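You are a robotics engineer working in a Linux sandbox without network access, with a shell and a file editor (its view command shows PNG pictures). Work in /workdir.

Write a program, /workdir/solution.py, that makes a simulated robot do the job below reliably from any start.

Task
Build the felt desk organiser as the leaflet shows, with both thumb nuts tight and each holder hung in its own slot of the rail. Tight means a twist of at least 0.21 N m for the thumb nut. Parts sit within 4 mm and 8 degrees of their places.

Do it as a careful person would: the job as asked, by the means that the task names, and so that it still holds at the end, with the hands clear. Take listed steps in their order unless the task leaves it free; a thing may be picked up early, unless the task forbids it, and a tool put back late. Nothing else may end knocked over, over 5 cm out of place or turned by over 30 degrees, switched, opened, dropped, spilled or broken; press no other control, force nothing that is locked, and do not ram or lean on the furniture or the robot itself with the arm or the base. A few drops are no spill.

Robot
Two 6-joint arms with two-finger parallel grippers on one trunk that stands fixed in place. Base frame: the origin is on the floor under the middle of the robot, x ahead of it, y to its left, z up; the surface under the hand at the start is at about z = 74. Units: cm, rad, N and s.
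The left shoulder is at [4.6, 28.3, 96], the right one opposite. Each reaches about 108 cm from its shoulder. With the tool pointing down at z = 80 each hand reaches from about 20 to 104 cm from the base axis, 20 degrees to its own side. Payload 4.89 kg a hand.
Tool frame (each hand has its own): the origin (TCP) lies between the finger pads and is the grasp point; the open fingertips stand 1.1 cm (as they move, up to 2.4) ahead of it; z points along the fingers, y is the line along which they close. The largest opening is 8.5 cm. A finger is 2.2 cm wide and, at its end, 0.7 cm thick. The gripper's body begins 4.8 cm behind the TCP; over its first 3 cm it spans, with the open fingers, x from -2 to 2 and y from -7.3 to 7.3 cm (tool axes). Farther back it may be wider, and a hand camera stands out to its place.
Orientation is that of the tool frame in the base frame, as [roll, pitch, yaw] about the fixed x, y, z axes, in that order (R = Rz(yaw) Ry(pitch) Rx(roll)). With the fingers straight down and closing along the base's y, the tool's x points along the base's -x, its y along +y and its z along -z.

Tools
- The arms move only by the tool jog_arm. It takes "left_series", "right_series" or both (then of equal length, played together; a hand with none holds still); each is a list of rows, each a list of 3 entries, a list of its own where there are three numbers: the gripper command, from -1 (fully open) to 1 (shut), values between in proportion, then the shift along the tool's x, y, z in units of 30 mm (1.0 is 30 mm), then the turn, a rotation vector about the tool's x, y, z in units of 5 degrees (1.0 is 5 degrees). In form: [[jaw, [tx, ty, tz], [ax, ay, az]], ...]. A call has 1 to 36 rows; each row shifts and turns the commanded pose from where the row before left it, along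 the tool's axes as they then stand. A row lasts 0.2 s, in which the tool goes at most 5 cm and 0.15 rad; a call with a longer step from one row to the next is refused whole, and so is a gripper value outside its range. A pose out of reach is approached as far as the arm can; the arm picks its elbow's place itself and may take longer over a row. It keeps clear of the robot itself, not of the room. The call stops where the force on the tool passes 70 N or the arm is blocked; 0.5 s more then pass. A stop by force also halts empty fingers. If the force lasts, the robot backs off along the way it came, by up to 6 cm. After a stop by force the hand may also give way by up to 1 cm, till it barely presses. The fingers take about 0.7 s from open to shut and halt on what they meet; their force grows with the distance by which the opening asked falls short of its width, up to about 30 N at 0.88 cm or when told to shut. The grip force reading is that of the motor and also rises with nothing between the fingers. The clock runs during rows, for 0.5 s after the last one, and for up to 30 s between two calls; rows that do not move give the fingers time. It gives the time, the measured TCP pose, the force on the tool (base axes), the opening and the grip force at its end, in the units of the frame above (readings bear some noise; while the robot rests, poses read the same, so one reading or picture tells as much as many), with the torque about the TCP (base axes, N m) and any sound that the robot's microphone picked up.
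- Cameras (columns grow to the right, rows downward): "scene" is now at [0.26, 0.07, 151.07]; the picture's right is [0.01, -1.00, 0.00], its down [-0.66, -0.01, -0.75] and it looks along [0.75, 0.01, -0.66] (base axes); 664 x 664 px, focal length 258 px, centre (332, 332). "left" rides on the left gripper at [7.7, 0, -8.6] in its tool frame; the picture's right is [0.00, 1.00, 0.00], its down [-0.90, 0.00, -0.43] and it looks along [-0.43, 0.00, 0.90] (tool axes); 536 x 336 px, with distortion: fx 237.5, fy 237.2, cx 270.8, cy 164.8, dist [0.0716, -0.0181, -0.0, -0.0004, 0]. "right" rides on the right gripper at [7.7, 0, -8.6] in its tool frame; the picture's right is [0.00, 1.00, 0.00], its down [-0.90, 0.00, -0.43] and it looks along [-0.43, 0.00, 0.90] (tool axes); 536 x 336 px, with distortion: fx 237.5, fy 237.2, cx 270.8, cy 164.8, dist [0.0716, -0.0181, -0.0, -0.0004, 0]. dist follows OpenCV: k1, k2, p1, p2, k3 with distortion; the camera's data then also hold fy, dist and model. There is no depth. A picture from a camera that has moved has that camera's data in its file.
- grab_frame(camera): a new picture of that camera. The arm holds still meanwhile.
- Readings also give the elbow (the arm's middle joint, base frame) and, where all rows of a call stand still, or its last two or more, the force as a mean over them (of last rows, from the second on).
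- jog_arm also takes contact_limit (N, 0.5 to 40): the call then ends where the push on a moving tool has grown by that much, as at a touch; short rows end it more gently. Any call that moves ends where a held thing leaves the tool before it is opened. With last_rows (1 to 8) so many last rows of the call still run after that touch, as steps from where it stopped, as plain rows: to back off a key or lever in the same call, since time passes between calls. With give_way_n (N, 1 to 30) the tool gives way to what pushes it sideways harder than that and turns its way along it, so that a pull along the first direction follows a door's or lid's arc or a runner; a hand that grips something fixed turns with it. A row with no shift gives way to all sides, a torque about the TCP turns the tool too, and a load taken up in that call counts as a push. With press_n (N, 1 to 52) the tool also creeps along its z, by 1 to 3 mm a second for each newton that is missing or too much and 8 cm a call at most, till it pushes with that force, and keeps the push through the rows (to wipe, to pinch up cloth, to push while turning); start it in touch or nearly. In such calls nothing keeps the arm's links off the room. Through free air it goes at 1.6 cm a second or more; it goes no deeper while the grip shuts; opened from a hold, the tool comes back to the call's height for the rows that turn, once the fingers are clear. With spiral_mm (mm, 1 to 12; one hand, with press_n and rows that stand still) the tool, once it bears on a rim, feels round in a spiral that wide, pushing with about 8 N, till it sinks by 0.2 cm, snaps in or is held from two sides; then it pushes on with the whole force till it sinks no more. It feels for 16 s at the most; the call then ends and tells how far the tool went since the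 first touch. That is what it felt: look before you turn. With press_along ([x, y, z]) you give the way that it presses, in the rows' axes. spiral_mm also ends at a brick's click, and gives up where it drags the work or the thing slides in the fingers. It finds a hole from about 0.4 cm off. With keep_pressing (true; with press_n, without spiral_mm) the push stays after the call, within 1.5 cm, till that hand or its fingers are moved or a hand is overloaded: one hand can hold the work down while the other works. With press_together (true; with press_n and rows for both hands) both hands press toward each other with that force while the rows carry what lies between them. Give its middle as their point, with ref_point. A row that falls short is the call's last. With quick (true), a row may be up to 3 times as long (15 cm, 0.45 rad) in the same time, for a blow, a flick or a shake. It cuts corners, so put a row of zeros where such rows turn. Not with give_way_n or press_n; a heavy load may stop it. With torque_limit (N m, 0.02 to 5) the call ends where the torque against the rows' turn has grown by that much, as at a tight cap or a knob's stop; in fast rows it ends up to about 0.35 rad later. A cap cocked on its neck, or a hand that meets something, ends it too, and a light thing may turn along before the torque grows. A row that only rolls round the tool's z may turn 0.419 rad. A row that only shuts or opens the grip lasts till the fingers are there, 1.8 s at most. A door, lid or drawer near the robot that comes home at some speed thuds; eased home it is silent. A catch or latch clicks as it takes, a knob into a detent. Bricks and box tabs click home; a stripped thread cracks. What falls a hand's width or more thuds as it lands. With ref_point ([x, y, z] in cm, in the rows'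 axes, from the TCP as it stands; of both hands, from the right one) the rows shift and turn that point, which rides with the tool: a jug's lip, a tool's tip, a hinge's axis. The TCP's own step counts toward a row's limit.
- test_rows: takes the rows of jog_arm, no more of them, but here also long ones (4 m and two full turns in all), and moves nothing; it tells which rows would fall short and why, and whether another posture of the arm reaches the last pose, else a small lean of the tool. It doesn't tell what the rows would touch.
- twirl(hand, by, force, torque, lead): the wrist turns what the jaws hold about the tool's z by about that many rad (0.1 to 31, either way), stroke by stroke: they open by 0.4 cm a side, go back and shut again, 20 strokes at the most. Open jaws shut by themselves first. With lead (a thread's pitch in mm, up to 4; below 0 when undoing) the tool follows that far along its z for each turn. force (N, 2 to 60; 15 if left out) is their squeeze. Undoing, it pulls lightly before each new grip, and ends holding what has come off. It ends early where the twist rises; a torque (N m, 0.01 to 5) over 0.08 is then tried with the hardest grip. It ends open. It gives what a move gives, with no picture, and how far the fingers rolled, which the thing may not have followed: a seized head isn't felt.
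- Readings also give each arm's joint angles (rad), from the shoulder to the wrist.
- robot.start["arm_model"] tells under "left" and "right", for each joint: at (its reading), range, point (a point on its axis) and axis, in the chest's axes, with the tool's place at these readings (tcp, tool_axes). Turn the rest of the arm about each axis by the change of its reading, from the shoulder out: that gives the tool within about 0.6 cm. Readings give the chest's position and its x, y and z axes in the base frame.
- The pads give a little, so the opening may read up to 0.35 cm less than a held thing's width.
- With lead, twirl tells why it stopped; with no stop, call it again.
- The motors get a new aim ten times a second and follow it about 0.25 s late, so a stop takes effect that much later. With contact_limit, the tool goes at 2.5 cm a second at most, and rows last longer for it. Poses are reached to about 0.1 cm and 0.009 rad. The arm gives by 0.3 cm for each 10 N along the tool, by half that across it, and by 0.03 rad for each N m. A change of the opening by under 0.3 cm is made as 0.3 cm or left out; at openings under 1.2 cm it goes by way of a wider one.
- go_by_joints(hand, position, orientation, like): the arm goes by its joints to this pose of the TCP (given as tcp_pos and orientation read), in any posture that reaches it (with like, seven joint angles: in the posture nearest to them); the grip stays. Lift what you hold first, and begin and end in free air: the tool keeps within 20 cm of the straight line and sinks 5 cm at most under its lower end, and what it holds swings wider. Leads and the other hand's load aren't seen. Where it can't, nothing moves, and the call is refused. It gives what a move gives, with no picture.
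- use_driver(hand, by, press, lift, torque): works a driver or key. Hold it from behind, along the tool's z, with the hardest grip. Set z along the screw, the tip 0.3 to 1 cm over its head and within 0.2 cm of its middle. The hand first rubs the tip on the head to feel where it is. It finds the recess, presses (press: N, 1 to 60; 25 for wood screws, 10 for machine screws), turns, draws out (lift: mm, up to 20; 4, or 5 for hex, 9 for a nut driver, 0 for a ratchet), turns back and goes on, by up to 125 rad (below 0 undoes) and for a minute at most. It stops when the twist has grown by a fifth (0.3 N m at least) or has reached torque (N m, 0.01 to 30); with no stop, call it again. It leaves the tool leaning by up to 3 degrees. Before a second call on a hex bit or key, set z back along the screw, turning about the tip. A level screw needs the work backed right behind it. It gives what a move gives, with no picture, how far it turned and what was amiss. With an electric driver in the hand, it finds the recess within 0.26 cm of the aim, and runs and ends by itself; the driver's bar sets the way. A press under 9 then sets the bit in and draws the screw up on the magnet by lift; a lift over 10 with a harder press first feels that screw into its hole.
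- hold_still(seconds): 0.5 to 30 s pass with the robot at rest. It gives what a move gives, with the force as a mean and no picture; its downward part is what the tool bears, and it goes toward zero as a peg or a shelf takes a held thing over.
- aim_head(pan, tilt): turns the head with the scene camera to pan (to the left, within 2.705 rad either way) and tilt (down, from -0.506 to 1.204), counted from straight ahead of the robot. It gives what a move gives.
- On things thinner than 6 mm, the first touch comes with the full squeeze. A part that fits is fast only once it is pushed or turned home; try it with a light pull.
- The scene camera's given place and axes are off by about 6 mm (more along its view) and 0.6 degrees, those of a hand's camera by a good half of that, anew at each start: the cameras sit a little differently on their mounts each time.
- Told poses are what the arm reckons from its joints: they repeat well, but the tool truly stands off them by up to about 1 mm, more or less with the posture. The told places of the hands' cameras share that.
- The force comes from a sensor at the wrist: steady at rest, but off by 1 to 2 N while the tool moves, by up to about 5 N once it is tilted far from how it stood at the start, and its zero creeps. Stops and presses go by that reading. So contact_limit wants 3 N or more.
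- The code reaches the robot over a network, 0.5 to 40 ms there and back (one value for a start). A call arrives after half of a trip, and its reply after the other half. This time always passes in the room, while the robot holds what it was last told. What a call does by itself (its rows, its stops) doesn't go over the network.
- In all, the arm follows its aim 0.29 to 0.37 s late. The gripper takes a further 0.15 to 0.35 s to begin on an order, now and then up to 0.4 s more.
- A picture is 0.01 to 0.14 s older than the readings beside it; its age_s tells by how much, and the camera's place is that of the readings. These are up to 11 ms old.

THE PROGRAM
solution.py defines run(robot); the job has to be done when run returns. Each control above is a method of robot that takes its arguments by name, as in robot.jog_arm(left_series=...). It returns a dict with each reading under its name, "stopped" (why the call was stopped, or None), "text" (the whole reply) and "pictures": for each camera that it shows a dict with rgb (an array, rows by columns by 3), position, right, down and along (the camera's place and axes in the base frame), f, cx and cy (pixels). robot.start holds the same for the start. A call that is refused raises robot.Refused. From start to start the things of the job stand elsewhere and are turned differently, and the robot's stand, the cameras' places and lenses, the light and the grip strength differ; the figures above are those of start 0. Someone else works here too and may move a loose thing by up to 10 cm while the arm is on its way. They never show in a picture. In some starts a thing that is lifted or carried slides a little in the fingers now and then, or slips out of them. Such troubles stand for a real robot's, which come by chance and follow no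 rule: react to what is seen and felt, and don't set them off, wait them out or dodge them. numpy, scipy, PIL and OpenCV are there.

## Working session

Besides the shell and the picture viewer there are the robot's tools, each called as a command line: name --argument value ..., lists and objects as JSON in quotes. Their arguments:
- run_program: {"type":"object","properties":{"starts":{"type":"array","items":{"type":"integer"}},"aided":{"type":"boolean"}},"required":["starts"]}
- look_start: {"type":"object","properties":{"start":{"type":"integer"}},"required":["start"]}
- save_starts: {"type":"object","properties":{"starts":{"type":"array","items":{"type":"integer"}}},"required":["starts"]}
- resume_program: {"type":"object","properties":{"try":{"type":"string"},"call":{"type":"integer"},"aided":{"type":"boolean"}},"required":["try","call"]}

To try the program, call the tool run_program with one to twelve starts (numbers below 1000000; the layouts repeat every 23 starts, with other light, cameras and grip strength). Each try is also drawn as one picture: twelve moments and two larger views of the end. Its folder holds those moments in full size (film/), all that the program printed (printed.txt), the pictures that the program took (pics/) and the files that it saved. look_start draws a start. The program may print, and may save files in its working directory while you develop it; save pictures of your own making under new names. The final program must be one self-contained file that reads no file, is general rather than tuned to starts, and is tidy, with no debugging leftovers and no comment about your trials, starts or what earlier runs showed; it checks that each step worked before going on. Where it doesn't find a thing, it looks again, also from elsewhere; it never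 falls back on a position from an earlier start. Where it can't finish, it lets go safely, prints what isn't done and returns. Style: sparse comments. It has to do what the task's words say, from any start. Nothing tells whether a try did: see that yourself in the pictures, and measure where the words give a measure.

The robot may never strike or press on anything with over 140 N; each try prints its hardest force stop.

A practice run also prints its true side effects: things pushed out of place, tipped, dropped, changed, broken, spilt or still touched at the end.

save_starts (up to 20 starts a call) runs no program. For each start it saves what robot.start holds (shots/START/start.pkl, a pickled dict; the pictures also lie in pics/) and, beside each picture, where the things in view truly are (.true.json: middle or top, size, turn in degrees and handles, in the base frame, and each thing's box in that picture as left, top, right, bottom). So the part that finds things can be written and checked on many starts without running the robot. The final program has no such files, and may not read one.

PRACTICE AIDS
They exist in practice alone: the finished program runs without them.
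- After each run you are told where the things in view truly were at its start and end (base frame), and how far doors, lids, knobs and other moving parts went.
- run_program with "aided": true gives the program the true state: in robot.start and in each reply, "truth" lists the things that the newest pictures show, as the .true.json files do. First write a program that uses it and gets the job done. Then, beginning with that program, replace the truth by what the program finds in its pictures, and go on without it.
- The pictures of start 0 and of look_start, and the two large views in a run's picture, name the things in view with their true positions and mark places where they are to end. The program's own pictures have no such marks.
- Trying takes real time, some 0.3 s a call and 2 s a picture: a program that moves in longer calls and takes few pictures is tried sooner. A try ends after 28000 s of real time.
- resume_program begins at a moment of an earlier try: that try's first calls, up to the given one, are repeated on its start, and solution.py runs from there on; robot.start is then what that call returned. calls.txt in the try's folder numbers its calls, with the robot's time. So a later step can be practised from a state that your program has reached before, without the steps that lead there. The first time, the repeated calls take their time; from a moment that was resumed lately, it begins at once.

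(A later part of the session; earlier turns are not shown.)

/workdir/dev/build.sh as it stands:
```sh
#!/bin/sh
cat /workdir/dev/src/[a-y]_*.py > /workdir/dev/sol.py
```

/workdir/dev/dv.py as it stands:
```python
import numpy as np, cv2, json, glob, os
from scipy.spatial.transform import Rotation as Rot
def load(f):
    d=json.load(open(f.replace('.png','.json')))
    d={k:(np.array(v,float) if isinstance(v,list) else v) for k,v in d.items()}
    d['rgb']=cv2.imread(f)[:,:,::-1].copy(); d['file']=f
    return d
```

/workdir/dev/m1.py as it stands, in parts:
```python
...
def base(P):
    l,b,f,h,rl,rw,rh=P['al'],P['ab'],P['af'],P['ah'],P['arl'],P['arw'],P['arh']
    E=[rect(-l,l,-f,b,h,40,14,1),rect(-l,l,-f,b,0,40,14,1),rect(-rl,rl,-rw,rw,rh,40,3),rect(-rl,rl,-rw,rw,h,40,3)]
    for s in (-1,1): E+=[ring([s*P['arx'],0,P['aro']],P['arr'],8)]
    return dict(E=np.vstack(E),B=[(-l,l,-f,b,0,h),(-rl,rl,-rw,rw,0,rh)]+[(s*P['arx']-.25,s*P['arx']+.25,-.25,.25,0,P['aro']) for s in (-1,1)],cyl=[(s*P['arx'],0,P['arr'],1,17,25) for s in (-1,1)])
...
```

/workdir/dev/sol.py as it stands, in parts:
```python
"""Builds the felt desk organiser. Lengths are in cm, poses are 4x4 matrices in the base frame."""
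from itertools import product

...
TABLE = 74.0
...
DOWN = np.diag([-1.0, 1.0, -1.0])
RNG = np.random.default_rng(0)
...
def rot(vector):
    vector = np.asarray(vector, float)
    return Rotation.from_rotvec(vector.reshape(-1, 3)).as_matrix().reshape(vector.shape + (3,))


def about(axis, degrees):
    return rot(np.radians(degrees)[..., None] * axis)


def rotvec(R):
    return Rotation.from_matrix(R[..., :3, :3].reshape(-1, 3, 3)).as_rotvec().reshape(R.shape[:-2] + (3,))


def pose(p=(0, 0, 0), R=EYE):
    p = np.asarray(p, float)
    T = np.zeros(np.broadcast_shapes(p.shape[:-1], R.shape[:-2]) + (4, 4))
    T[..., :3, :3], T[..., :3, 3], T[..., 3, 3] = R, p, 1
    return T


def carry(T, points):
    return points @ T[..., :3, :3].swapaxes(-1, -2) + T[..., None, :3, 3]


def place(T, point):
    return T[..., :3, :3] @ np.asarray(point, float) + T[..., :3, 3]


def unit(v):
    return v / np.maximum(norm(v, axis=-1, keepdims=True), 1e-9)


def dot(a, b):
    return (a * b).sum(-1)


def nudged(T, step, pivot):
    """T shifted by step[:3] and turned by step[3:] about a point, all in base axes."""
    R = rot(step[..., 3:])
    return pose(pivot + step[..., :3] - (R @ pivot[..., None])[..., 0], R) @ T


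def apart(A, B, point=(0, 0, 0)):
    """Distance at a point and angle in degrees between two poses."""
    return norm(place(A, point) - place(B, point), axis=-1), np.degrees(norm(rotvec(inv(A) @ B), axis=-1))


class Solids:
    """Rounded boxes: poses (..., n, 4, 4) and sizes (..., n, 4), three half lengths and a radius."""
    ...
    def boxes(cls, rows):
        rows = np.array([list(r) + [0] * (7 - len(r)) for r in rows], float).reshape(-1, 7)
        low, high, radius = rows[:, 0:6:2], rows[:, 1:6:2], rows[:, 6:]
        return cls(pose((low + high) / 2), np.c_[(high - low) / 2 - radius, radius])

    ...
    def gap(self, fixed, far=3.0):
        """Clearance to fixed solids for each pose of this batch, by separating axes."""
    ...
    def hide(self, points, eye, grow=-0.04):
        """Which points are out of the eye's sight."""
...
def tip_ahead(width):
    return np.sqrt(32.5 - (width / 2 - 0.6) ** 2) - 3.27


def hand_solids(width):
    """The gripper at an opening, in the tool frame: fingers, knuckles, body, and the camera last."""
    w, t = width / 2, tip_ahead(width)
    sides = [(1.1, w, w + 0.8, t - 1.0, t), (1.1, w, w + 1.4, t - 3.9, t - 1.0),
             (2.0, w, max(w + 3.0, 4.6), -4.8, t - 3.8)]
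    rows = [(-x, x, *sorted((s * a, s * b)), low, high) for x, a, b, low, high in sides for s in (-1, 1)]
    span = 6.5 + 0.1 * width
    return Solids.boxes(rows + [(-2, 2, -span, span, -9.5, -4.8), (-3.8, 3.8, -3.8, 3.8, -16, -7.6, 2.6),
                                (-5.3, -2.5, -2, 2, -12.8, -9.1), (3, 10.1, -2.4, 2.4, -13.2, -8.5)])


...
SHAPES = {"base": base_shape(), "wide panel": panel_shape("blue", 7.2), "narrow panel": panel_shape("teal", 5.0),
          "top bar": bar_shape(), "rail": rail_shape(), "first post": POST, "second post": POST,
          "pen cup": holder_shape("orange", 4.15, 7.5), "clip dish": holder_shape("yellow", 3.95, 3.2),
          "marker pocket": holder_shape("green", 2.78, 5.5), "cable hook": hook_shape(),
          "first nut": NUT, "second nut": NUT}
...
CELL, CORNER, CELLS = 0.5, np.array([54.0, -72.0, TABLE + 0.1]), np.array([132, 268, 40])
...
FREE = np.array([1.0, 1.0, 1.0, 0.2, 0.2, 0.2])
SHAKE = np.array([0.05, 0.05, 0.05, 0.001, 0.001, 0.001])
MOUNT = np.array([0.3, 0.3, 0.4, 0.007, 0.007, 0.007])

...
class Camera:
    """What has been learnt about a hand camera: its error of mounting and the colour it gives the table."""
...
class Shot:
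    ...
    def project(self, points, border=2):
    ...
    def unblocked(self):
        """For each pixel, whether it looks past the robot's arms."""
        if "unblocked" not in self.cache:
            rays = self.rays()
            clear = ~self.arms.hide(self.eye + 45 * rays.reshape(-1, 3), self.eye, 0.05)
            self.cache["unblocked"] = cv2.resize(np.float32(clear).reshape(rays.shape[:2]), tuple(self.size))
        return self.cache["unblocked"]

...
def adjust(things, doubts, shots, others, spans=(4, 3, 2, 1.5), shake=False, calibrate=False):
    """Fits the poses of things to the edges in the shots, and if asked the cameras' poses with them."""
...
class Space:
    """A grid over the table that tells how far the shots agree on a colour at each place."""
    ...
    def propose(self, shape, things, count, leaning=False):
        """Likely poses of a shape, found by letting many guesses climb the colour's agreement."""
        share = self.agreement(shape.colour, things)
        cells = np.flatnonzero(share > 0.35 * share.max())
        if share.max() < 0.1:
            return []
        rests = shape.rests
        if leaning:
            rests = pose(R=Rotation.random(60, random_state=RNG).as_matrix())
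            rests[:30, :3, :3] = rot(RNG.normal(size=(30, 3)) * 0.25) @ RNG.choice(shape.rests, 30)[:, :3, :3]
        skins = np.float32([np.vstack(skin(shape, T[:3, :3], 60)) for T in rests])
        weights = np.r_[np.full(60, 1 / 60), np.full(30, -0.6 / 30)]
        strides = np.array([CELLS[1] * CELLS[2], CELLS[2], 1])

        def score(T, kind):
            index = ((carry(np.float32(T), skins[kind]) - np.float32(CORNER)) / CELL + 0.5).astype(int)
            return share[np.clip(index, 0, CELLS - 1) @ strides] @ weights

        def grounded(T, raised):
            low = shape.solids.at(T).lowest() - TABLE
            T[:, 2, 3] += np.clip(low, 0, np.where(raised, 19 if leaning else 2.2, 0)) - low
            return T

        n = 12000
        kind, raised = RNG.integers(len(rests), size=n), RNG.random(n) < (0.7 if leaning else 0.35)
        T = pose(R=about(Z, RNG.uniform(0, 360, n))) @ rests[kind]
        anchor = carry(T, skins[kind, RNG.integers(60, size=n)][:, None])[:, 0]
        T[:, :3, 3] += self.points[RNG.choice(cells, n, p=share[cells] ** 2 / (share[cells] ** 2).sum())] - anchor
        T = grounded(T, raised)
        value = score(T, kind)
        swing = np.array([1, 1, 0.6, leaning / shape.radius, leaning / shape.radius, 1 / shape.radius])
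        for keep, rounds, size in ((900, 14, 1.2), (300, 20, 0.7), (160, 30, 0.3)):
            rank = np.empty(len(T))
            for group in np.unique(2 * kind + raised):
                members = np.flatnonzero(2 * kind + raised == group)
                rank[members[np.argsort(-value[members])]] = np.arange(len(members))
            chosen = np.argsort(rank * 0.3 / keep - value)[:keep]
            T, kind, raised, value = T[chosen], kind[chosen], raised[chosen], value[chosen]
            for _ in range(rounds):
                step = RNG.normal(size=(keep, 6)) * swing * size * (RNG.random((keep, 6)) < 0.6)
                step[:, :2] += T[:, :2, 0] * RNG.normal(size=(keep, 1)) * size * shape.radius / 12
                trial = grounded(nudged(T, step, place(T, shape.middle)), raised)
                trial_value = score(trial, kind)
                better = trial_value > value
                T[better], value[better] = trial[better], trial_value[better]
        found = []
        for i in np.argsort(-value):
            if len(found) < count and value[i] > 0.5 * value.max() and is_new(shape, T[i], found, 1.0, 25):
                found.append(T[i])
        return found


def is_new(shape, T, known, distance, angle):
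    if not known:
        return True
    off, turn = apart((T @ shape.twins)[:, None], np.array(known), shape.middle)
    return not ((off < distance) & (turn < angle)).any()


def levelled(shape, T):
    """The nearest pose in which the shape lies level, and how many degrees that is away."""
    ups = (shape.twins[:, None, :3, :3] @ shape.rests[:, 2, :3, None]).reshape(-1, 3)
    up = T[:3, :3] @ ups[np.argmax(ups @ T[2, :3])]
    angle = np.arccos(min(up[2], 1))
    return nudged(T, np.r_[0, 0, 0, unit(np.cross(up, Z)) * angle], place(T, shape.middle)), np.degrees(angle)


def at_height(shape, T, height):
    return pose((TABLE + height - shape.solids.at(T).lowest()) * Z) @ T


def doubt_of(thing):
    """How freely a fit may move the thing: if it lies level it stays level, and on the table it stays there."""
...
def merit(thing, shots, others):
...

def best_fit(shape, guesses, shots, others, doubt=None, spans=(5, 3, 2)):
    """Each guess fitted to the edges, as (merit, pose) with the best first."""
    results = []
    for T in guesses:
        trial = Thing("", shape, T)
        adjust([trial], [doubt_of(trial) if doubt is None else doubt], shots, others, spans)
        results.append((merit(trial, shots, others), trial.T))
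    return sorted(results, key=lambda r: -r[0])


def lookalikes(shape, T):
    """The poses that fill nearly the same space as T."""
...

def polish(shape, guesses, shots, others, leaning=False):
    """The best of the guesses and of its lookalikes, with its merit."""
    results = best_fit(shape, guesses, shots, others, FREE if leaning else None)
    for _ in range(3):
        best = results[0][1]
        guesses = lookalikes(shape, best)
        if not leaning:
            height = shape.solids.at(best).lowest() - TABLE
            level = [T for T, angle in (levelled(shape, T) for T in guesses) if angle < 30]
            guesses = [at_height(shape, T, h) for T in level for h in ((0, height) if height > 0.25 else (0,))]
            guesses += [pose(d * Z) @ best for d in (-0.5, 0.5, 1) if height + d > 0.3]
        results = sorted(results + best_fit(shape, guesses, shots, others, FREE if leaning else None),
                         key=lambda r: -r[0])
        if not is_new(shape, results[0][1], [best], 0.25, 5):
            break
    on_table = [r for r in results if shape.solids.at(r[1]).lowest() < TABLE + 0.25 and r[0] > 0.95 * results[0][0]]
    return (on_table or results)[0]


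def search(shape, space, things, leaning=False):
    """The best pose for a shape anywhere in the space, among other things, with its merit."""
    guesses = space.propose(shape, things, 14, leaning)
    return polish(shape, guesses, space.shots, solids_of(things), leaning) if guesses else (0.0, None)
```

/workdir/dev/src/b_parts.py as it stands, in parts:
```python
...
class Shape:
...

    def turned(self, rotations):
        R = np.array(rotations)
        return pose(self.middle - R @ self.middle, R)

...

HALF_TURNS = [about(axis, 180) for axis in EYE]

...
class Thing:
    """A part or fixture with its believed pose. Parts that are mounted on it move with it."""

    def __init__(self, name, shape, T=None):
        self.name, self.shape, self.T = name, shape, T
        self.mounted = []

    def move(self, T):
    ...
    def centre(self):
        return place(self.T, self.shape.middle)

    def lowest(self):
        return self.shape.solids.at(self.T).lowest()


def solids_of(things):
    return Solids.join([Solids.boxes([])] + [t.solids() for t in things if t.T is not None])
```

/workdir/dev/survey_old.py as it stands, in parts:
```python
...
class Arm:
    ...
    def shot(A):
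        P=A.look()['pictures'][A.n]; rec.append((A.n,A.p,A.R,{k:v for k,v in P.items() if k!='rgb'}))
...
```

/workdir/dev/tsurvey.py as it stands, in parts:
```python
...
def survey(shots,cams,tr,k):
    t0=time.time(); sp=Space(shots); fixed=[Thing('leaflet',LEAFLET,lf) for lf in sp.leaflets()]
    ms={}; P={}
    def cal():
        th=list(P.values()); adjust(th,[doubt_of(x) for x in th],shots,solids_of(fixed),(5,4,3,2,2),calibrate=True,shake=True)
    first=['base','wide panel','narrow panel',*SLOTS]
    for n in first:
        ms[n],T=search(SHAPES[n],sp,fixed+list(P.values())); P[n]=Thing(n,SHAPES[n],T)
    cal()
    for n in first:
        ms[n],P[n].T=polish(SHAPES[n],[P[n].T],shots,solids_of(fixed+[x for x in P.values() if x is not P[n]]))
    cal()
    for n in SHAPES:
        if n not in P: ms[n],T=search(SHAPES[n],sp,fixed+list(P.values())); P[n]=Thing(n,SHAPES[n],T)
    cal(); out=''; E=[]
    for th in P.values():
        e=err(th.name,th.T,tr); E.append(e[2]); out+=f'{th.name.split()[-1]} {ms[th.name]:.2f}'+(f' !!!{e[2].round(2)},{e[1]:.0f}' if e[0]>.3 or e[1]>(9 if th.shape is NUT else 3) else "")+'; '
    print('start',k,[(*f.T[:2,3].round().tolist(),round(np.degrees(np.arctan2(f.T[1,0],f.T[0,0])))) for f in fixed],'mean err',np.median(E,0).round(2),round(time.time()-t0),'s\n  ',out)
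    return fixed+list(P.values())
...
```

View /workdir/view/a.png

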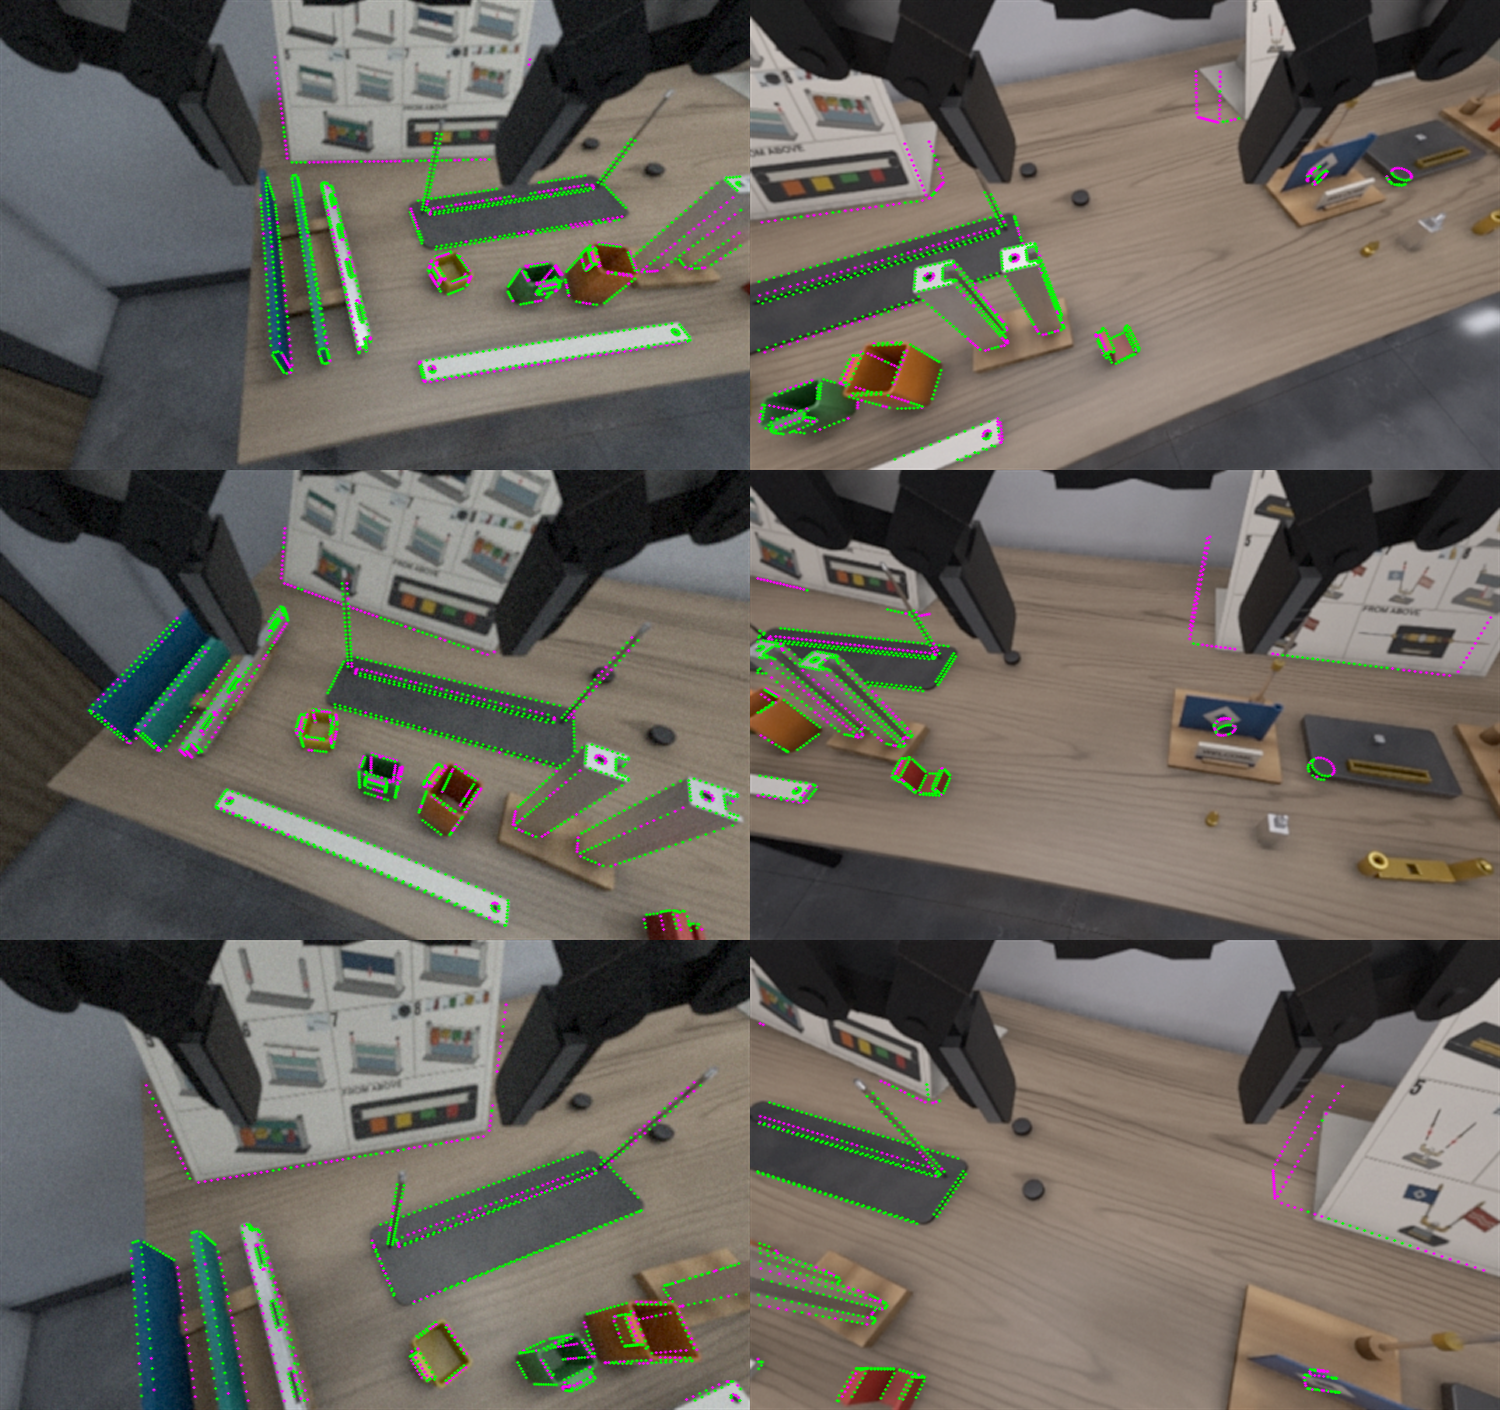

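```bash
cd /workdir/dev && python - <<'EOF'
s=open('src/c_vision.py').read()
s=s.replace('''        cells = np.flatnonzero(share > 0.35 * share.max())
        if share.max() < 0.1:
            return []
''','''        if share.max() < 0.1:
            return []
        cells = np.flatnonzero(share > 0.3 * share.max())
        crowd = cv2.blur(np.float32(share.reshape(CELLS) ** 2).sum(2), (15, 15)).ravel()
        chance = share[cells] ** 2 / np.sqrt(crowd[cells // CELLS[2]] + 0.02)
''')
s=s.replace("p=share[cells] ** 2 / (share[cells] ** 2).sum())","p=chance / chance.sum())").replace("np.full(30, -0.6 / 30)","np.full(30, -0.8 / 30)")
s=s.replace('''            rank = np.empty(len(T))
            for group in np.unique(2 * kind + raised):
                members = np.flatnonzero(2 * kind + raised == group)
                rank[members[np.argsort(-value[members])]] = np.arange(len(members))
            chosen = np.argsort(rank * 0.3 / keep - value)[:keep]
''','''            region = place(T, shape.middle)[:, :2] // 12 @ (1, 50)
            crowding = ranks(2 * kind + raised, value) + 2 * ranks(region, value)
            chosen = np.argsort(crowding * 0.4 / keep - value)[:keep]
''')
s=s.replace('''        found = []
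        for i in np.argsort(-value):
            if len(found) < count and value[i] > 0.5 * value.max() and is_new(shape, T[i], found, 1.0, 25):
                found.append(T[i])
        return found
''','''        found, values = [], []
        for i in np.argsort(-value):
            if value[i] > 0.3 * value.max() and is_new(shape, T[i], found, 1.0, 25):
                values.append(value[i] - 0.04 * sum(apart(T[i], U, shape.middle)[0] < 6 for U in found))
                found.append(T[i])
        return [found[i] for i in np.argsort(values)[::-1][:count]]


def ranks(groups, value):
    """Each value's place within its group, from the top."""
    order = np.lexsort((-value, groups))
    rank = np.empty(len(order))
    rank[order] = np.arange(len(order)) - np.searchsorted(groups[order], groups[order])
    return rank
''')
open('src/c_vision.py','w').write(s)
s=open('tsurvey.py').read()
s=s.replace('''    cal()
    for n in SHAPES:''','''    cal(); sp=Space(shots,sp.table)
    for n in SHAPES:''')
open('tsurvey.py','w').write(s)
EOF
./build.sh; export OMP_NUM_THREADS=1 OPENBLAS_NUM_THREADS=1; (python tsurvey.py 1 3 5 7 10 > /tmp/o1 2>&1 & python tsurvey.py 11 12 17 18 21 > /tmp/o2 2>&1; wait); cat /tmp/o1 /tmp/o2 | grep -v ^start
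```

```text
   base 0.74; panel 0.65; panel 0.72; cup 0.64; dish 0.62; pocket 0.60; hook 0.69; bar 0.75; rail 0.60; post 0.73; post 0.68; nut 0.78; nut 0.73; 
   base 0.77; panel 0.78; panel 0.79; cup 0.69; dish 0.68; pocket 0.64; hook 0.77; bar 0.76; rail 0.64 !!![0.39 0.08 0.  ],1; post 0.61; post 0.44 !!![-0.15 -0.04 -0.19],180; nut 0.73; nut 0.76; 
   base 0.76; panel 0.60; panel 0.74; cup 0.66; dish 0.64; pocket 0.66; hook 0.76; bar 0.78; rail 0.64; post 0.74; post 0.74; nut 0.73; nut 0.72; 
   base 0.74; panel 0.72; panel 0.74; cup 0.68; dish 0.60 !!![-0.22  0.33 -0.  ],4; pocket 0.60; hook 0.67; bar 0.71; rail 0.63; post 0.67; post 0.65; nut 0.72; nut 0.73; 
   base 0.76; panel 0.76; panel 0.72; cup 0.68; dish 0.66; pocket 0.68; hook 0.74; bar 0.68; rail 0.68; post 0.78; post 0.74; nut 0.79; nut 0.74; 
   base 0.77; panel 0.82; panel 0.79; cup 0.72; dish 0.71; pocket 0.73; hook 0.80; bar 0.77; rail 0.76; post 0.83; post 0.83; nut 0.82; nut 0.42 !!![ 0.18 -0.29  0.  ],180; 
   base 0.70; panel 0.62; panel 0.68; cup 0.57; dish 0.53; pocket 0.55; hook 0.68; bar 0.61; rail 0.64; post 0.56; post 0.65; nut 0.66; nut 0.72; 
   base 0.77; panel 0.63; panel 0.76; cup 0.67; dish 0.66; pocket 0.66; hook 0.76; bar 0.80; rail 0.66; post 0.74; post 0.72; nut 0.76; nut 0.74; 
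   base 0.79; panel 0.57; panel 0.75; cup 0.73; dish 0.69; pocket 0.68; hook 0.75; bar 0.84; rail 0.69; post 0.69; post 0.74; nut 0.81; nut 0.78; 
   base 0.71; panel 0.65; panel 0.70; cup 0.63; dish 0.58; pocket 0.61; hook 0.79; bar 0.75; rail 0.59; post 0.75; post 0.72; nut 0.75; nut 0.73; 
```

```bash
cd /workdir/dev && python - <<'EOF'
s=open('src/c_vision.py').read()
a=s.index('def polish('); b=s.index('def search(')
s=s[:a]+'''def jiggled(shape, T, size, leaning=False):
    swing = np.array([1, 1, leaning, leaning / shape.radius, leaning / shape.radius, 1 / max(shape.radius, 3)])
    return nudged(T, RNG.normal(size=6) * swing * size, place(T, shape.middle))


def polish(shape, guesses, shots, others, leaning=False):
    """The best of the guesses and of its lookalikes, with its merit."""
    doubt = FREE if leaning else None
    results = best_fit(shape, guesses, shots, others, doubt)
    for attempt in range(4):
        best = results[0][1]
        guesses = lookalikes(shape, best)
        if not leaning:
            height = shape.solids.at(best).lowest() - TABLE
            level = [T for T, angle in (levelled(shape, T) for T in guesses) if angle < 30]
            guesses = [at_height(shape, T, h) for T in level for h in ((0, height) if height > 0.25 else (0,))]
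            guesses += [pose(d * Z) @ best for d in (-0.5, 0.5, 1) if height + d > 0.3]
        if attempt:
            guesses = [jiggled(shape, T, 0.3, leaning) for T in guesses * (1 + 8 // len(guesses))]
        results = sorted(results + best_fit(shape, guesses, shots, others, doubt), key=lambda r: -r[0])
        if results[0][0] > SURE and not is_new(shape, results[0][1], [best], 0.25, 5):
            break
    on_table = [r for r in results if shape.solids.at(r[1]).lowest() < TABLE + 0.25 and r[0] > 0.95 * results[0][0]]
    return (on_table or results)[0]


'''+s[b:]
s=s.replace('''def best_fit(shape, guesses, shots, others, doubt=None, spans=(5, 3, 2)):
    """Each guess fitted to the edges, as (merit, pose) with the best first."""
    results = []
    for T in guesses:
        trial = Thing("", shape, T)
        adjust([trial], [doubt_of(trial) if doubt is None else doubt], shots, others, spans)
        results.append((merit(trial, shots, others), trial.T))
''','''def best_shots(thing, shots, count=6):
    """The shots that show most of the thing from nearest."""
    points = carry(thing.T, thing.shape.edges[::8, :3])

    def worth(shot):
        uv, ok = shot.project(points)
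        return shot.unblocked()[uv[ok, 1].astype(int), uv[ok, 0].astype(int)].sum() / norm(shot.eye - thing.centre())

    return shots if len(shots) <= count else sorted(shots, key=worth)[-count:]


def best_fit(shape, guesses, shots, others, doubt=None, spans=(5, 3, 2)):
    """Each guess fitted to the edges, as (merit, pose) with the best first."""
    results = []
    for T in guesses:
        trial = Thing("", shape, T)
        useful = best_shots(trial, shots)
        adjust([trial], [doubt_of(trial) if doubt is None else doubt], useful, others, spans)
        results.append((merit(trial, useful, others), trial.T))
''')
s=s.replace("MOUNT = np","SURE = 0.55\nMOUNT = np")
open('src/c_vision.py','w').write(s)

s=open('src/a_geometry.py').read()
a=s.index('def hand_solids')
s=s[:a]+'''def hand_solids(width, spare=0.0):
    """The gripper as it opens from a width by some more, in the tool frame; fingers first, the camera last."""
    w, t, wide = width / 2, tip_ahead(width), min(width + spare, 8.5) / 2
    sides = [(1.1, wide + 0.8, t - 1.0, t), (1.1, wide + 1.4, t - 3.9, t - 1.0),
             (2.0, max(wide + 3.0, 4.6), -4.8, t - 3.8)]
    rows = [(-x, x, *sorted((s * w, s * y)), low, high) for x, y, low, high in sides for s in (-1, 1)]
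    span = 6.5 + 0.2 * wide
    return Solids.boxes(rows + [(-2, 2, -span, span, -9.5, -4.8), (-3.8, 3.8, -3.8, 3.8, -16, -7.6, 2.6),
                                (-5.3, -2.5, -2, 2, -12.8, -9.1), (3, 10.1, -2.4, 2.4, -13.2, -8.5)])


def between(A, B, t):
    t = np.asarray(t, float)[..., None]
    return pose(A[..., :3, 3] * (1 - t) + B[..., :3, 3] * t, A[..., :3, :3] @ rot(rotvec(inv(A) @ B) * t))


def straight(A, B, step=1.0):
    distance, angle = apart(A, B)
    return between(A, B, np.linspace(0, 1, 2 + int(distance / step + angle / 4)))
'''
open('src/a_geometry.py','w').write(s)

s=open('src/b_parts.py').read()
s=s.replace('''HALF_TURNS =''','''class Grasps:
    """The ways to hold a shape: tool poses in its frame, with their widths and how poor they are."""

    def __init__(self, shape):
        found = []
        pad = np.mgrid[-1:1.01:0.125, -3.4:0:0.125].reshape(2, -1).T
        for axis, (low, high), patches, aims in shape.grips:
            width, plane = high - low, np.delete(EYE, axis, 0)
            tips, ways, poor = [], [], []
            for aim, angle, depth in product(aims, np.radians(np.arange(0, 360, 15)), (-0.2, 0.33, 1.2)):
                way = np.array([np.cos(angle), np.sin(angle)])
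                tip = aim + depth * way
                a, b = (tip + pad @ [[-way[1], way[0]], way]).T
                on = np.any([(a > p[0]) & (a < p[1]) & (b > p[2]) & (b < p[3]) for p in patches], 0)
                if on.sum() / 64 > 0.7:
                    lever = norm(np.array([a[on].mean(), b[on].mean()]) - plane @ shape.weight_at)
                    tips.append(tip @ plane + EYE[axis] * (low + high) / 2)
                    ways.append(way @ plane)
                    poor.append(0.35 / np.sqrt(a[on].var() + b[on].var()) + 64 / on.sum() + 0.15 * lever)
            tips, ways, poor = np.array(tips), np.array(ways), np.array(poor)
            for closing in (EYE[axis], -EYE[axis]):
                R = np.stack([np.cross(closing, ways), closing + 0 * ways, ways], 2)
                T = pose(tips - ways * tip_ahead(width), R)
                palm = Solids.boxes([(-2, 2, -4, 4, -9, tip_ahead(width) - 5.4)])
                ok = (hand_solids(width + 0.2) + palm).at(T).gap(shape.solids) > 0.05
                found.append((T[ok], np.full(ok.sum(), width), poor[ok]))
        self.T, self.width, self.poor = map(np.concatenate, zip(*found))

    def hands(self, which, spare):
        widths, index = np.unique(self.width[which], return_inverse=True)
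        hands = [hand_solids(w, spare) for w in widths]
        return Solids(np.array([h.T for h in hands])[index], np.array([h.size for h in hands])[index])


HALF_TURNS =''')
s=s.replace('''    def turned(self, rotations):''','''    @cached_property
    def grasps(self):
        return Grasps(self)

    def turned(self, rotations):''')
s=s.replace('''    def __init__(self, name, shape, T=None):
        self.name, self.shape, self.T = name, shape, T
        self.mounted = []
''','''    def __init__(self, name, shape, T=None):
        self.name, self.shape, self.T = name, shape, T
        self.mounted = []
''')
open('src/b_parts.py','w').write(s)
s=open('src/a_geometry.py').read()
s=s.replace("from itertools import product","from functools import cached_property\nfrom itertools import product")
open('src/a_geometry.py','w').write(s)
EOF
cat > src/d_motion.py <<'EOF'


# Moving

CAMERA = pose((7.69, 0, -8.62), np.array([[0, 1, 0], [-0.9028, 0, -0.4301], [-0.4301, 0, 0.9028]]).T)
TOP = Solids.boxes([(40, 140, -150, 150, TABLE - 10, TABLE)])
LINKS = np.array([[0, 0, 6, 4.2], [0, 0, 6, 4.2], [0, 0, 7, 4.4], [0, 0, 19.6, 5.2]])
REACH = 80.6


class Trouble(Exception):
    """A step did not work; it may be tried again."""


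class Arm:
    def __init__(self, name):
        self.name, self.side = name, 1 if name == "left" else -1
        self.shoulder = np.array([6.0, 42.0 * self.side, 96.0])
        self.home = pose((50, 42 * self.side, 110), DOWN)
        self.camera, self.T, self.width, self.asked = Camera(), None, 8.5, 8.5
        self.part = self.hold = None

    def joints(self, T):
        """The arm's plane (radial, normal), the middle wrist axis, and the wrist's root from the shoulder."""
        wrist = T[..., :3, 3] - 24.22 * T[..., :3, 2] - self.shoulder
        span = np.maximum(np.hypot(wrist[..., 0], wrist[..., 1]), 13.4)
        heading = np.arctan2(wrist[..., 1], wrist[..., 0]) + self.side * np.arcsin(13.36 / span)
        radial = np.stack([np.cos(heading), np.sin(heading), 0 * heading], -1)
        normal = np.cross(Z, radial)
        axis = np.cross(T[..., :3, 2], normal)
        return radial, normal, axis, wrist - 9.98 * unit(axis)

    def posture(self, T):
        """How far the arm is stretched, the roll of its last joint, and whether it can take the pose."""
        radial, _, axis, root = self.joints(T)
        stretch = np.hypot(dot(root, radial), root[..., 2])
        roll = np.arctan2(dot(T[..., :3, 1], axis), -dot(T[..., :3, 0], axis))
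        return stretch, roll, (stretch < REACH) & (dot(root, radial) > 15) & (abs(roll) < 2.97) & (dot(axis, axis) > 0.1)

    def links(self, T):
        radial, normal, axis, root = self.joints(T)
        axis, out = unit(axis), dot(root, radial)
        stretch = np.clip(np.hypot(out, root[..., 2]), 5, 81.6)
        rise = np.arctan2(root[..., 2], out) + np.arccos((42.5 ** 2 + stretch ** 2 - 39.2 ** 2) / (85 * stretch))
        elbow = 42.5 * (np.cos(rise)[..., None] * radial + np.sin(rise)[..., None] * Z) - 0.7 * self.side * normal
        end = root + 12.66 * self.side * normal
        parts = [(T[..., :3, 3] - 20 * T[..., :3, 2] - self.shoulder, T[..., :3, 2], axis),
                 (root + 4 * axis, axis, normal), (root + 7 * self.side * normal, normal, axis),
                 ((end + elbow) / 2, unit(end - elbow), normal)]
        return Solids(np.stack([pose(self.shoulder + p, np.stack([x, np.cross(z, x), z], -1))
                                for p, z, x in parts], -3), LINKS)

    def solids(self, T=None, loaded=True):
        T = self.T if T is None else T
        solids = self.links(T) + hand_solids(self.width).at(T)
        return solids + self.part.shape.solids.at(T @ self.hold) if self.part and loaded else solids

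    def can_follow(self, path):
        _, roll, ok = self.posture(path)
        return ok[1:].all() and abs(np.diff(roll)).max() < 1

    def swing(self, A, B, long_way, bulge):
        """A path from A to B that turns about the vertical and keeps within reach."""
        x, y, z, w = Rotation.from_matrix(B[:3, :3] @ A[:3, :3].T).as_quat()
        yaw = (2 * np.arctan2(z, w) + np.pi) % (2 * np.pi) - np.pi
        yaw -= long_way * np.sign(yaw) * 2 * np.pi
        lean = rotvec(rot(-yaw * Z) @ B[:3, :3] @ A[:3, :3].T)
        t = np.linspace(0, 1, 4 + int((apart(A, B)[0] + 2 * norm(bulge)) / 1.6 + 12 * (abs(yaw) + norm(lean))))[:, None]
        path = pose(A[:3, 3] * (1 - t) + B[:3, 3] * t + np.sin(np.pi * t) * bulge,
                    rot(t * yaw * Z) @ rot(t * lean) @ A[:3, :3])
        path[1:-1] = self.pulled_in(path[1:-1], max(REACH - 1.5, *self.posture(np.array([A, B]))[0]))
        return path

    def pulled_in(self, T, limit=REACH - 0.7):
        for _ in range(3):
            T = pose(-self.joints(T)[0] * np.maximum(self.posture(T)[0] - limit, 0)[..., None]) @ T
        return T

    def route(self, goal, obstacles):
        """Legs of a clear path to the goal: up, across and down."""
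        start_gap, goal_gap = self.solids(np.array([self.T, goal])).gap(obstacles)
        rises, known = (0, 3, 6, 10, 15, 21, 28), {}

        def upright(T, rise, gap):
            if (id(T), rise) not in known:
                path = straight(T, self.pulled_in(pose(rise * Z) @ T) if rise else T)
                clear = self.can_follow(path) and self.solids(path).gap(obstacles).min() > min(gap - 0.12, 0.8)
                known[id(T), rise] = path if clear or not rise else None
            return known[id(T), rise]

        bulges = np.array([(0, 0, 0), (-10, 0, 0), (-20, 0, 0), (-12, 14, 0), (-12, -14, 0), (-32, 0, 0)])
        choices = sorted(product(rises, rises, (0, 1), range(len(bulges))),
                         key=lambda c: c[0] + c[1] + 25 * c[2] + 1.2 * norm(bulges[c[3]]))
        for margin, (first, last, long_way, bulge) in product((1.8, 0.7), choices):
            up, down = upright(self.T, first, start_gap), upright(goal, last, goal_gap)
            if up is None or down is None:
                continue
            path = self.swing(up[-1], down[-1], long_way, bulges[bulge])
            if not self.can_follow(path) or self.solids(path[::5]).gap(obstacles).min() < min(start_gap, goal_gap, 0.5):
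                continue
            steps = np.arange(len(path))
            needed = np.minimum(margin, np.minimum(start_gap - 0.05 + 0.3 * steps + first,
                                                   goal_gap - 0.05 + 0.3 * steps[::-1] + last))
            if (self.solids(path).gap(obstacles) > needed).all():
                return [up] * (first > 0) + [path] + [down[::-1]] * (last > 0)
        return None

    def rows(self, legs, pace):
        """Rows for jog_arm along the legs, each leg eased at both ends; pace is in cm a row."""
        poses = [self.T[None]]
        for leg in legs:
            leg = np.concatenate([poses[-1][-1:], leg[1:]])
            distance, angle = apart(leg[:-1], leg[1:])
            done = np.r_[0, np.cumsum(np.maximum(distance / pace, angle / min(7.5, 2.5 * pace)) + 1e-6)]
            t = np.linspace(0, 1, int(1.4 * done[-1]) + 2)[1:]
            at = np.interp((t - 0.4 * np.sin(2 * np.pi * t) / (2 * np.pi)) * done[-1], done, np.arange(len(leg)))
            i = np.minimum(at.astype(int), len(leg) - 2)
            poses.append(between(leg[i], leg[i + 1], at - i))
        return self.rows_through(np.concatenate(poses))

    def rows_through(self, poses):
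        steps = inv(poses[:-1]) @ poses[1:]
        return [[1 - self.asked / 4.25, (T[:3, 3] / 3).tolist(), (np.degrees(rotvec(T)) / 5).tolist()] for T in steps]


class Workbench:
    """The robot and what it believes about the things on the table."""

    def __init__(self, robot):
        self.robot = robot
        self.left, self.right = self.arms = Arm("left"), Arm("right")
        self.parts = {name: Thing(name, shape) for name, shape in SHAPES.items()}
        self.base = self.parts["base"]
        self.fixtures = []
        self.read(robot.start)

    def other(self, arm):
        return self.right if arm is self.left else self.left

    def things(self, *but):
        """Everything with a known pose; what is mounted counts as part of the base."""
        return [t for t in self.fixtures + list(self.parts.values())
                if t.T is not None and t not in but and t not in self.base.mounted]

    def obstacles(self, arm, *but):
        return TOP + solids_of(self.things(arm.part, *but)) + self.other(arm).solids(loaded=False)

    def read(self, reply):
        self.reply = reply
        for arm in self.arms:
            R = Rotation.from_euler("xyz", reply[arm.name + "_orientation"]).as_matrix()
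            arm.T, arm.width = pose(reply[arm.name + "_tcp_pos"], R), reply[arm.name + "_opening"]
            if arm.part:
                arm.part.T = arm.T @ arm.hold
        for arm in self.arms:
            if arm.part and arm.width < arm.asked + 0.07:
                part, arm.part = arm.part, None
                raise Trouble(f"the {part.name} slipped out of the {arm.name} hand")
        return reply

    def jog(self, series, **limits):
        """Plays the rows of one or both arms, and tells why they were stopped."""
        for i in range(0, max(map(len, series.values())), 36):
            rows = {arm.name + "_series": rows[i:i + 36] for arm, rows in series.items()}
            stopped = self.read(self.robot.jog_arm(**rows, **limits))["stopped"]
            if stopped:
                return stopped
        return None

    def glide(self, arm, goal, pace=1.5, **limits):
        return self.jog({arm: arm.rows([straight(arm.T, goal)], pace)}, **limits)

    def jaws(self, arm, width):
        arm.asked = float(np.clip(width, 0, 8.5))
        self.jog({arm: arm.rows_through(np.array([arm.T, arm.T]))})

    def travel(self, arm, goal):
        for _ in range(3):
            distance, angle = apart(arm.T, goal)
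            if distance < 0.4 and angle < 1:
                return
            legs = arm.route(goal, self.obstacles(arm))
            if legs is None and apart(self.other(arm).T, self.other(arm).home)[0] > 3 and not self.other(arm).part:
                self.withdraw(self.other(arm))
                legs = arm.route(goal, self.obstacles(arm))
            if legs is None and not arm.part and goal is not arm.home:
                self.withdraw(arm)
                legs = arm.route(goal, self.obstacles(arm))
            if legs is None:
                raise Trouble(f"no clear way for the {arm.name} arm")
            stopped = self.jog({arm: arm.rows(legs, 3.2 if arm.part else 4.4)})
            if stopped:
                raise Trouble(f"the {arm.name} arm was stopped: {stopped}")
        if apart(arm.T, goal)[0] > 1:
            raise Trouble(f"the {arm.name} arm fell short")

    def withdraw(self, arm):
        self.travel(arm, arm.home)

    def shoot(self, arm):
        picture = self.robot.grab_frame(camera=arm.name)["pictures"][arm.name]
        return Shot(picture, arm.camera, hand_solids(arm.width)[:-1].at(arm.T) + self.other(arm).solids(loaded=False))

    def insight(self, arm, cameras, edge_sets, blockers):
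        """How well each camera pose would tell where the edge sets are, relative to each other."""
        doubt = np.zeros((len(cameras), 3, 3))
        for edges in edge_sets:
            edges = edges[::1 + len(edges) // 250]
            for i, T in enumerate(cameras):
                rays = edges[:, :3] - T[:3, 3]
                x, y, z = (rays @ T[:3, :3]).T
                ok = (z > 5) & (abs(x) < z) & (y > -0.62 * z) & (y < np.where(abs(x) < 0.2 * z, 0.4, 0.1) * z)
                if ok.any():
                    ok[ok] = ~blockers.hide(edges[ok, :3], T[:3, 3])
                across = np.cross(edges[ok, 3:6], unit(rays[ok]))
                distance = norm(rays[ok], axis=1).mean() if ok.any() else 99
                doubt[i] += (EYE + 12 * inv(across.T @ across + 0.01 * EYE)) * distance ** 2
        way = unit(edge_sets[0][:, :3].mean(0) - cameras[:, :3, 3])
        return inv(doubt + 3e4 * way[:, :, None] * way[:, None])

    def viewpoints(self, arm, edge_sets, count, keep_out=None, known=None, distances=(20, 27)):
        """Tool poses from which the arm's camera best shows the edge sets."""
        target = edge_sets[0][:, :3].mean(0)
        heading, dip, distance, roll = np.array(list(product(range(0, 360, 15), (12, 28, 45, 62, 80), distances,
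                                                             (0, 180)))).T
        R = about(Z, heading) @ about(Y, dip - 90) @ DOWN @ about(Z, roll - 90) @ about(X, 0 * dip)
        cameras = pose(target - R[:, :, 2] * distance[:, None], R @ about(X, -9))
        tools = cameras @ inv(CAMERA)
        stretch, _, ok = arm.posture(tools)
        ok &= (stretch < REACH - 1) & (tools[:, 2, 2] < -0.3)
        obstacles = self.obstacles(arm) if keep_out is None else self.obstacles(arm) + keep_out
        ok[ok] = (arm.links(tools[ok]) + hand_solids(8.5).at(tools[ok])).gap(obstacles) > 2.2
        cameras, tools, chosen = cameras[ok], tools[ok], []
        if not ok.any():
            return []
        gain = self.insight(arm, cameras, edge_sets, solids_of(self.things()) + self.other(arm).solids(loaded=False))
        known, last = 1e-5 * EYE + (0 if known is None else known), arm.T
        for left in range(count, 0, -1):
            distance, angle = apart(tools, last)
            doubt = np.einsum("nii,i->n", inv(known + gain + 2e-4 * (left > 1) * EYE), (1, 1, 0.4))
            best = np.argmin(doubt * (1 + distance / 250 + angle / 500))
            known, last = known + gain[best], tools[best]
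            gain[apart(tools, last)[0] < 6] = 0
            chosen.append(last)
        return chosen

    def look_from(self, arm, tools):
        shots = []
        for T in tools:
            if arm.asked < 8:
                self.jaws(arm, 8.5)
            self.travel(arm, T)
            shots.append(self.shoot(arm))
        return shots
EOF
./build.sh; python - <<'EOF'
from sol import *
import time
for n,s in SHAPES.items():
    t=time.time(); g=s.grasps; print(n,len(g.T),dict(zip(*[x.round(2).tolist() for x in np.unique(g.width,return_counts=True)])),np.percentile(g.poor,[0,50,100]).round(2),round(time.time()-t,2))
a=Arm('left'); T=pose((60.6,22.91,105.97),DOWN); print(a.posture(T)); L=a.links(T); print(L.T[:,:3,3].round(1), (L.T[3]@[0,0,-19.6,1]).round(1))
R=about(Z,0.)@about(Y,-45.)@DOWN@about(Z,-90.); print(R.round(2), (DOWN@CAMERA[:3,:3]).round(2))
EOF
```

```text
Traceback (most recent call last):
  File "<stdin>", line 4, in <module>
  File "/workdir/dev/sol.py", line 218, in grasps
    return Grasps(self)
  File "/workdir/dev/sol.py", line 269, in __init__
    self.T, self.width, self.poor = map(np.concatenate, zip(*found))
    ^^^^^^^^^^^^^^^^^^^^^^^^^^^^^
ValueError: not enough values to unpack (expected 3, got 0)
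```

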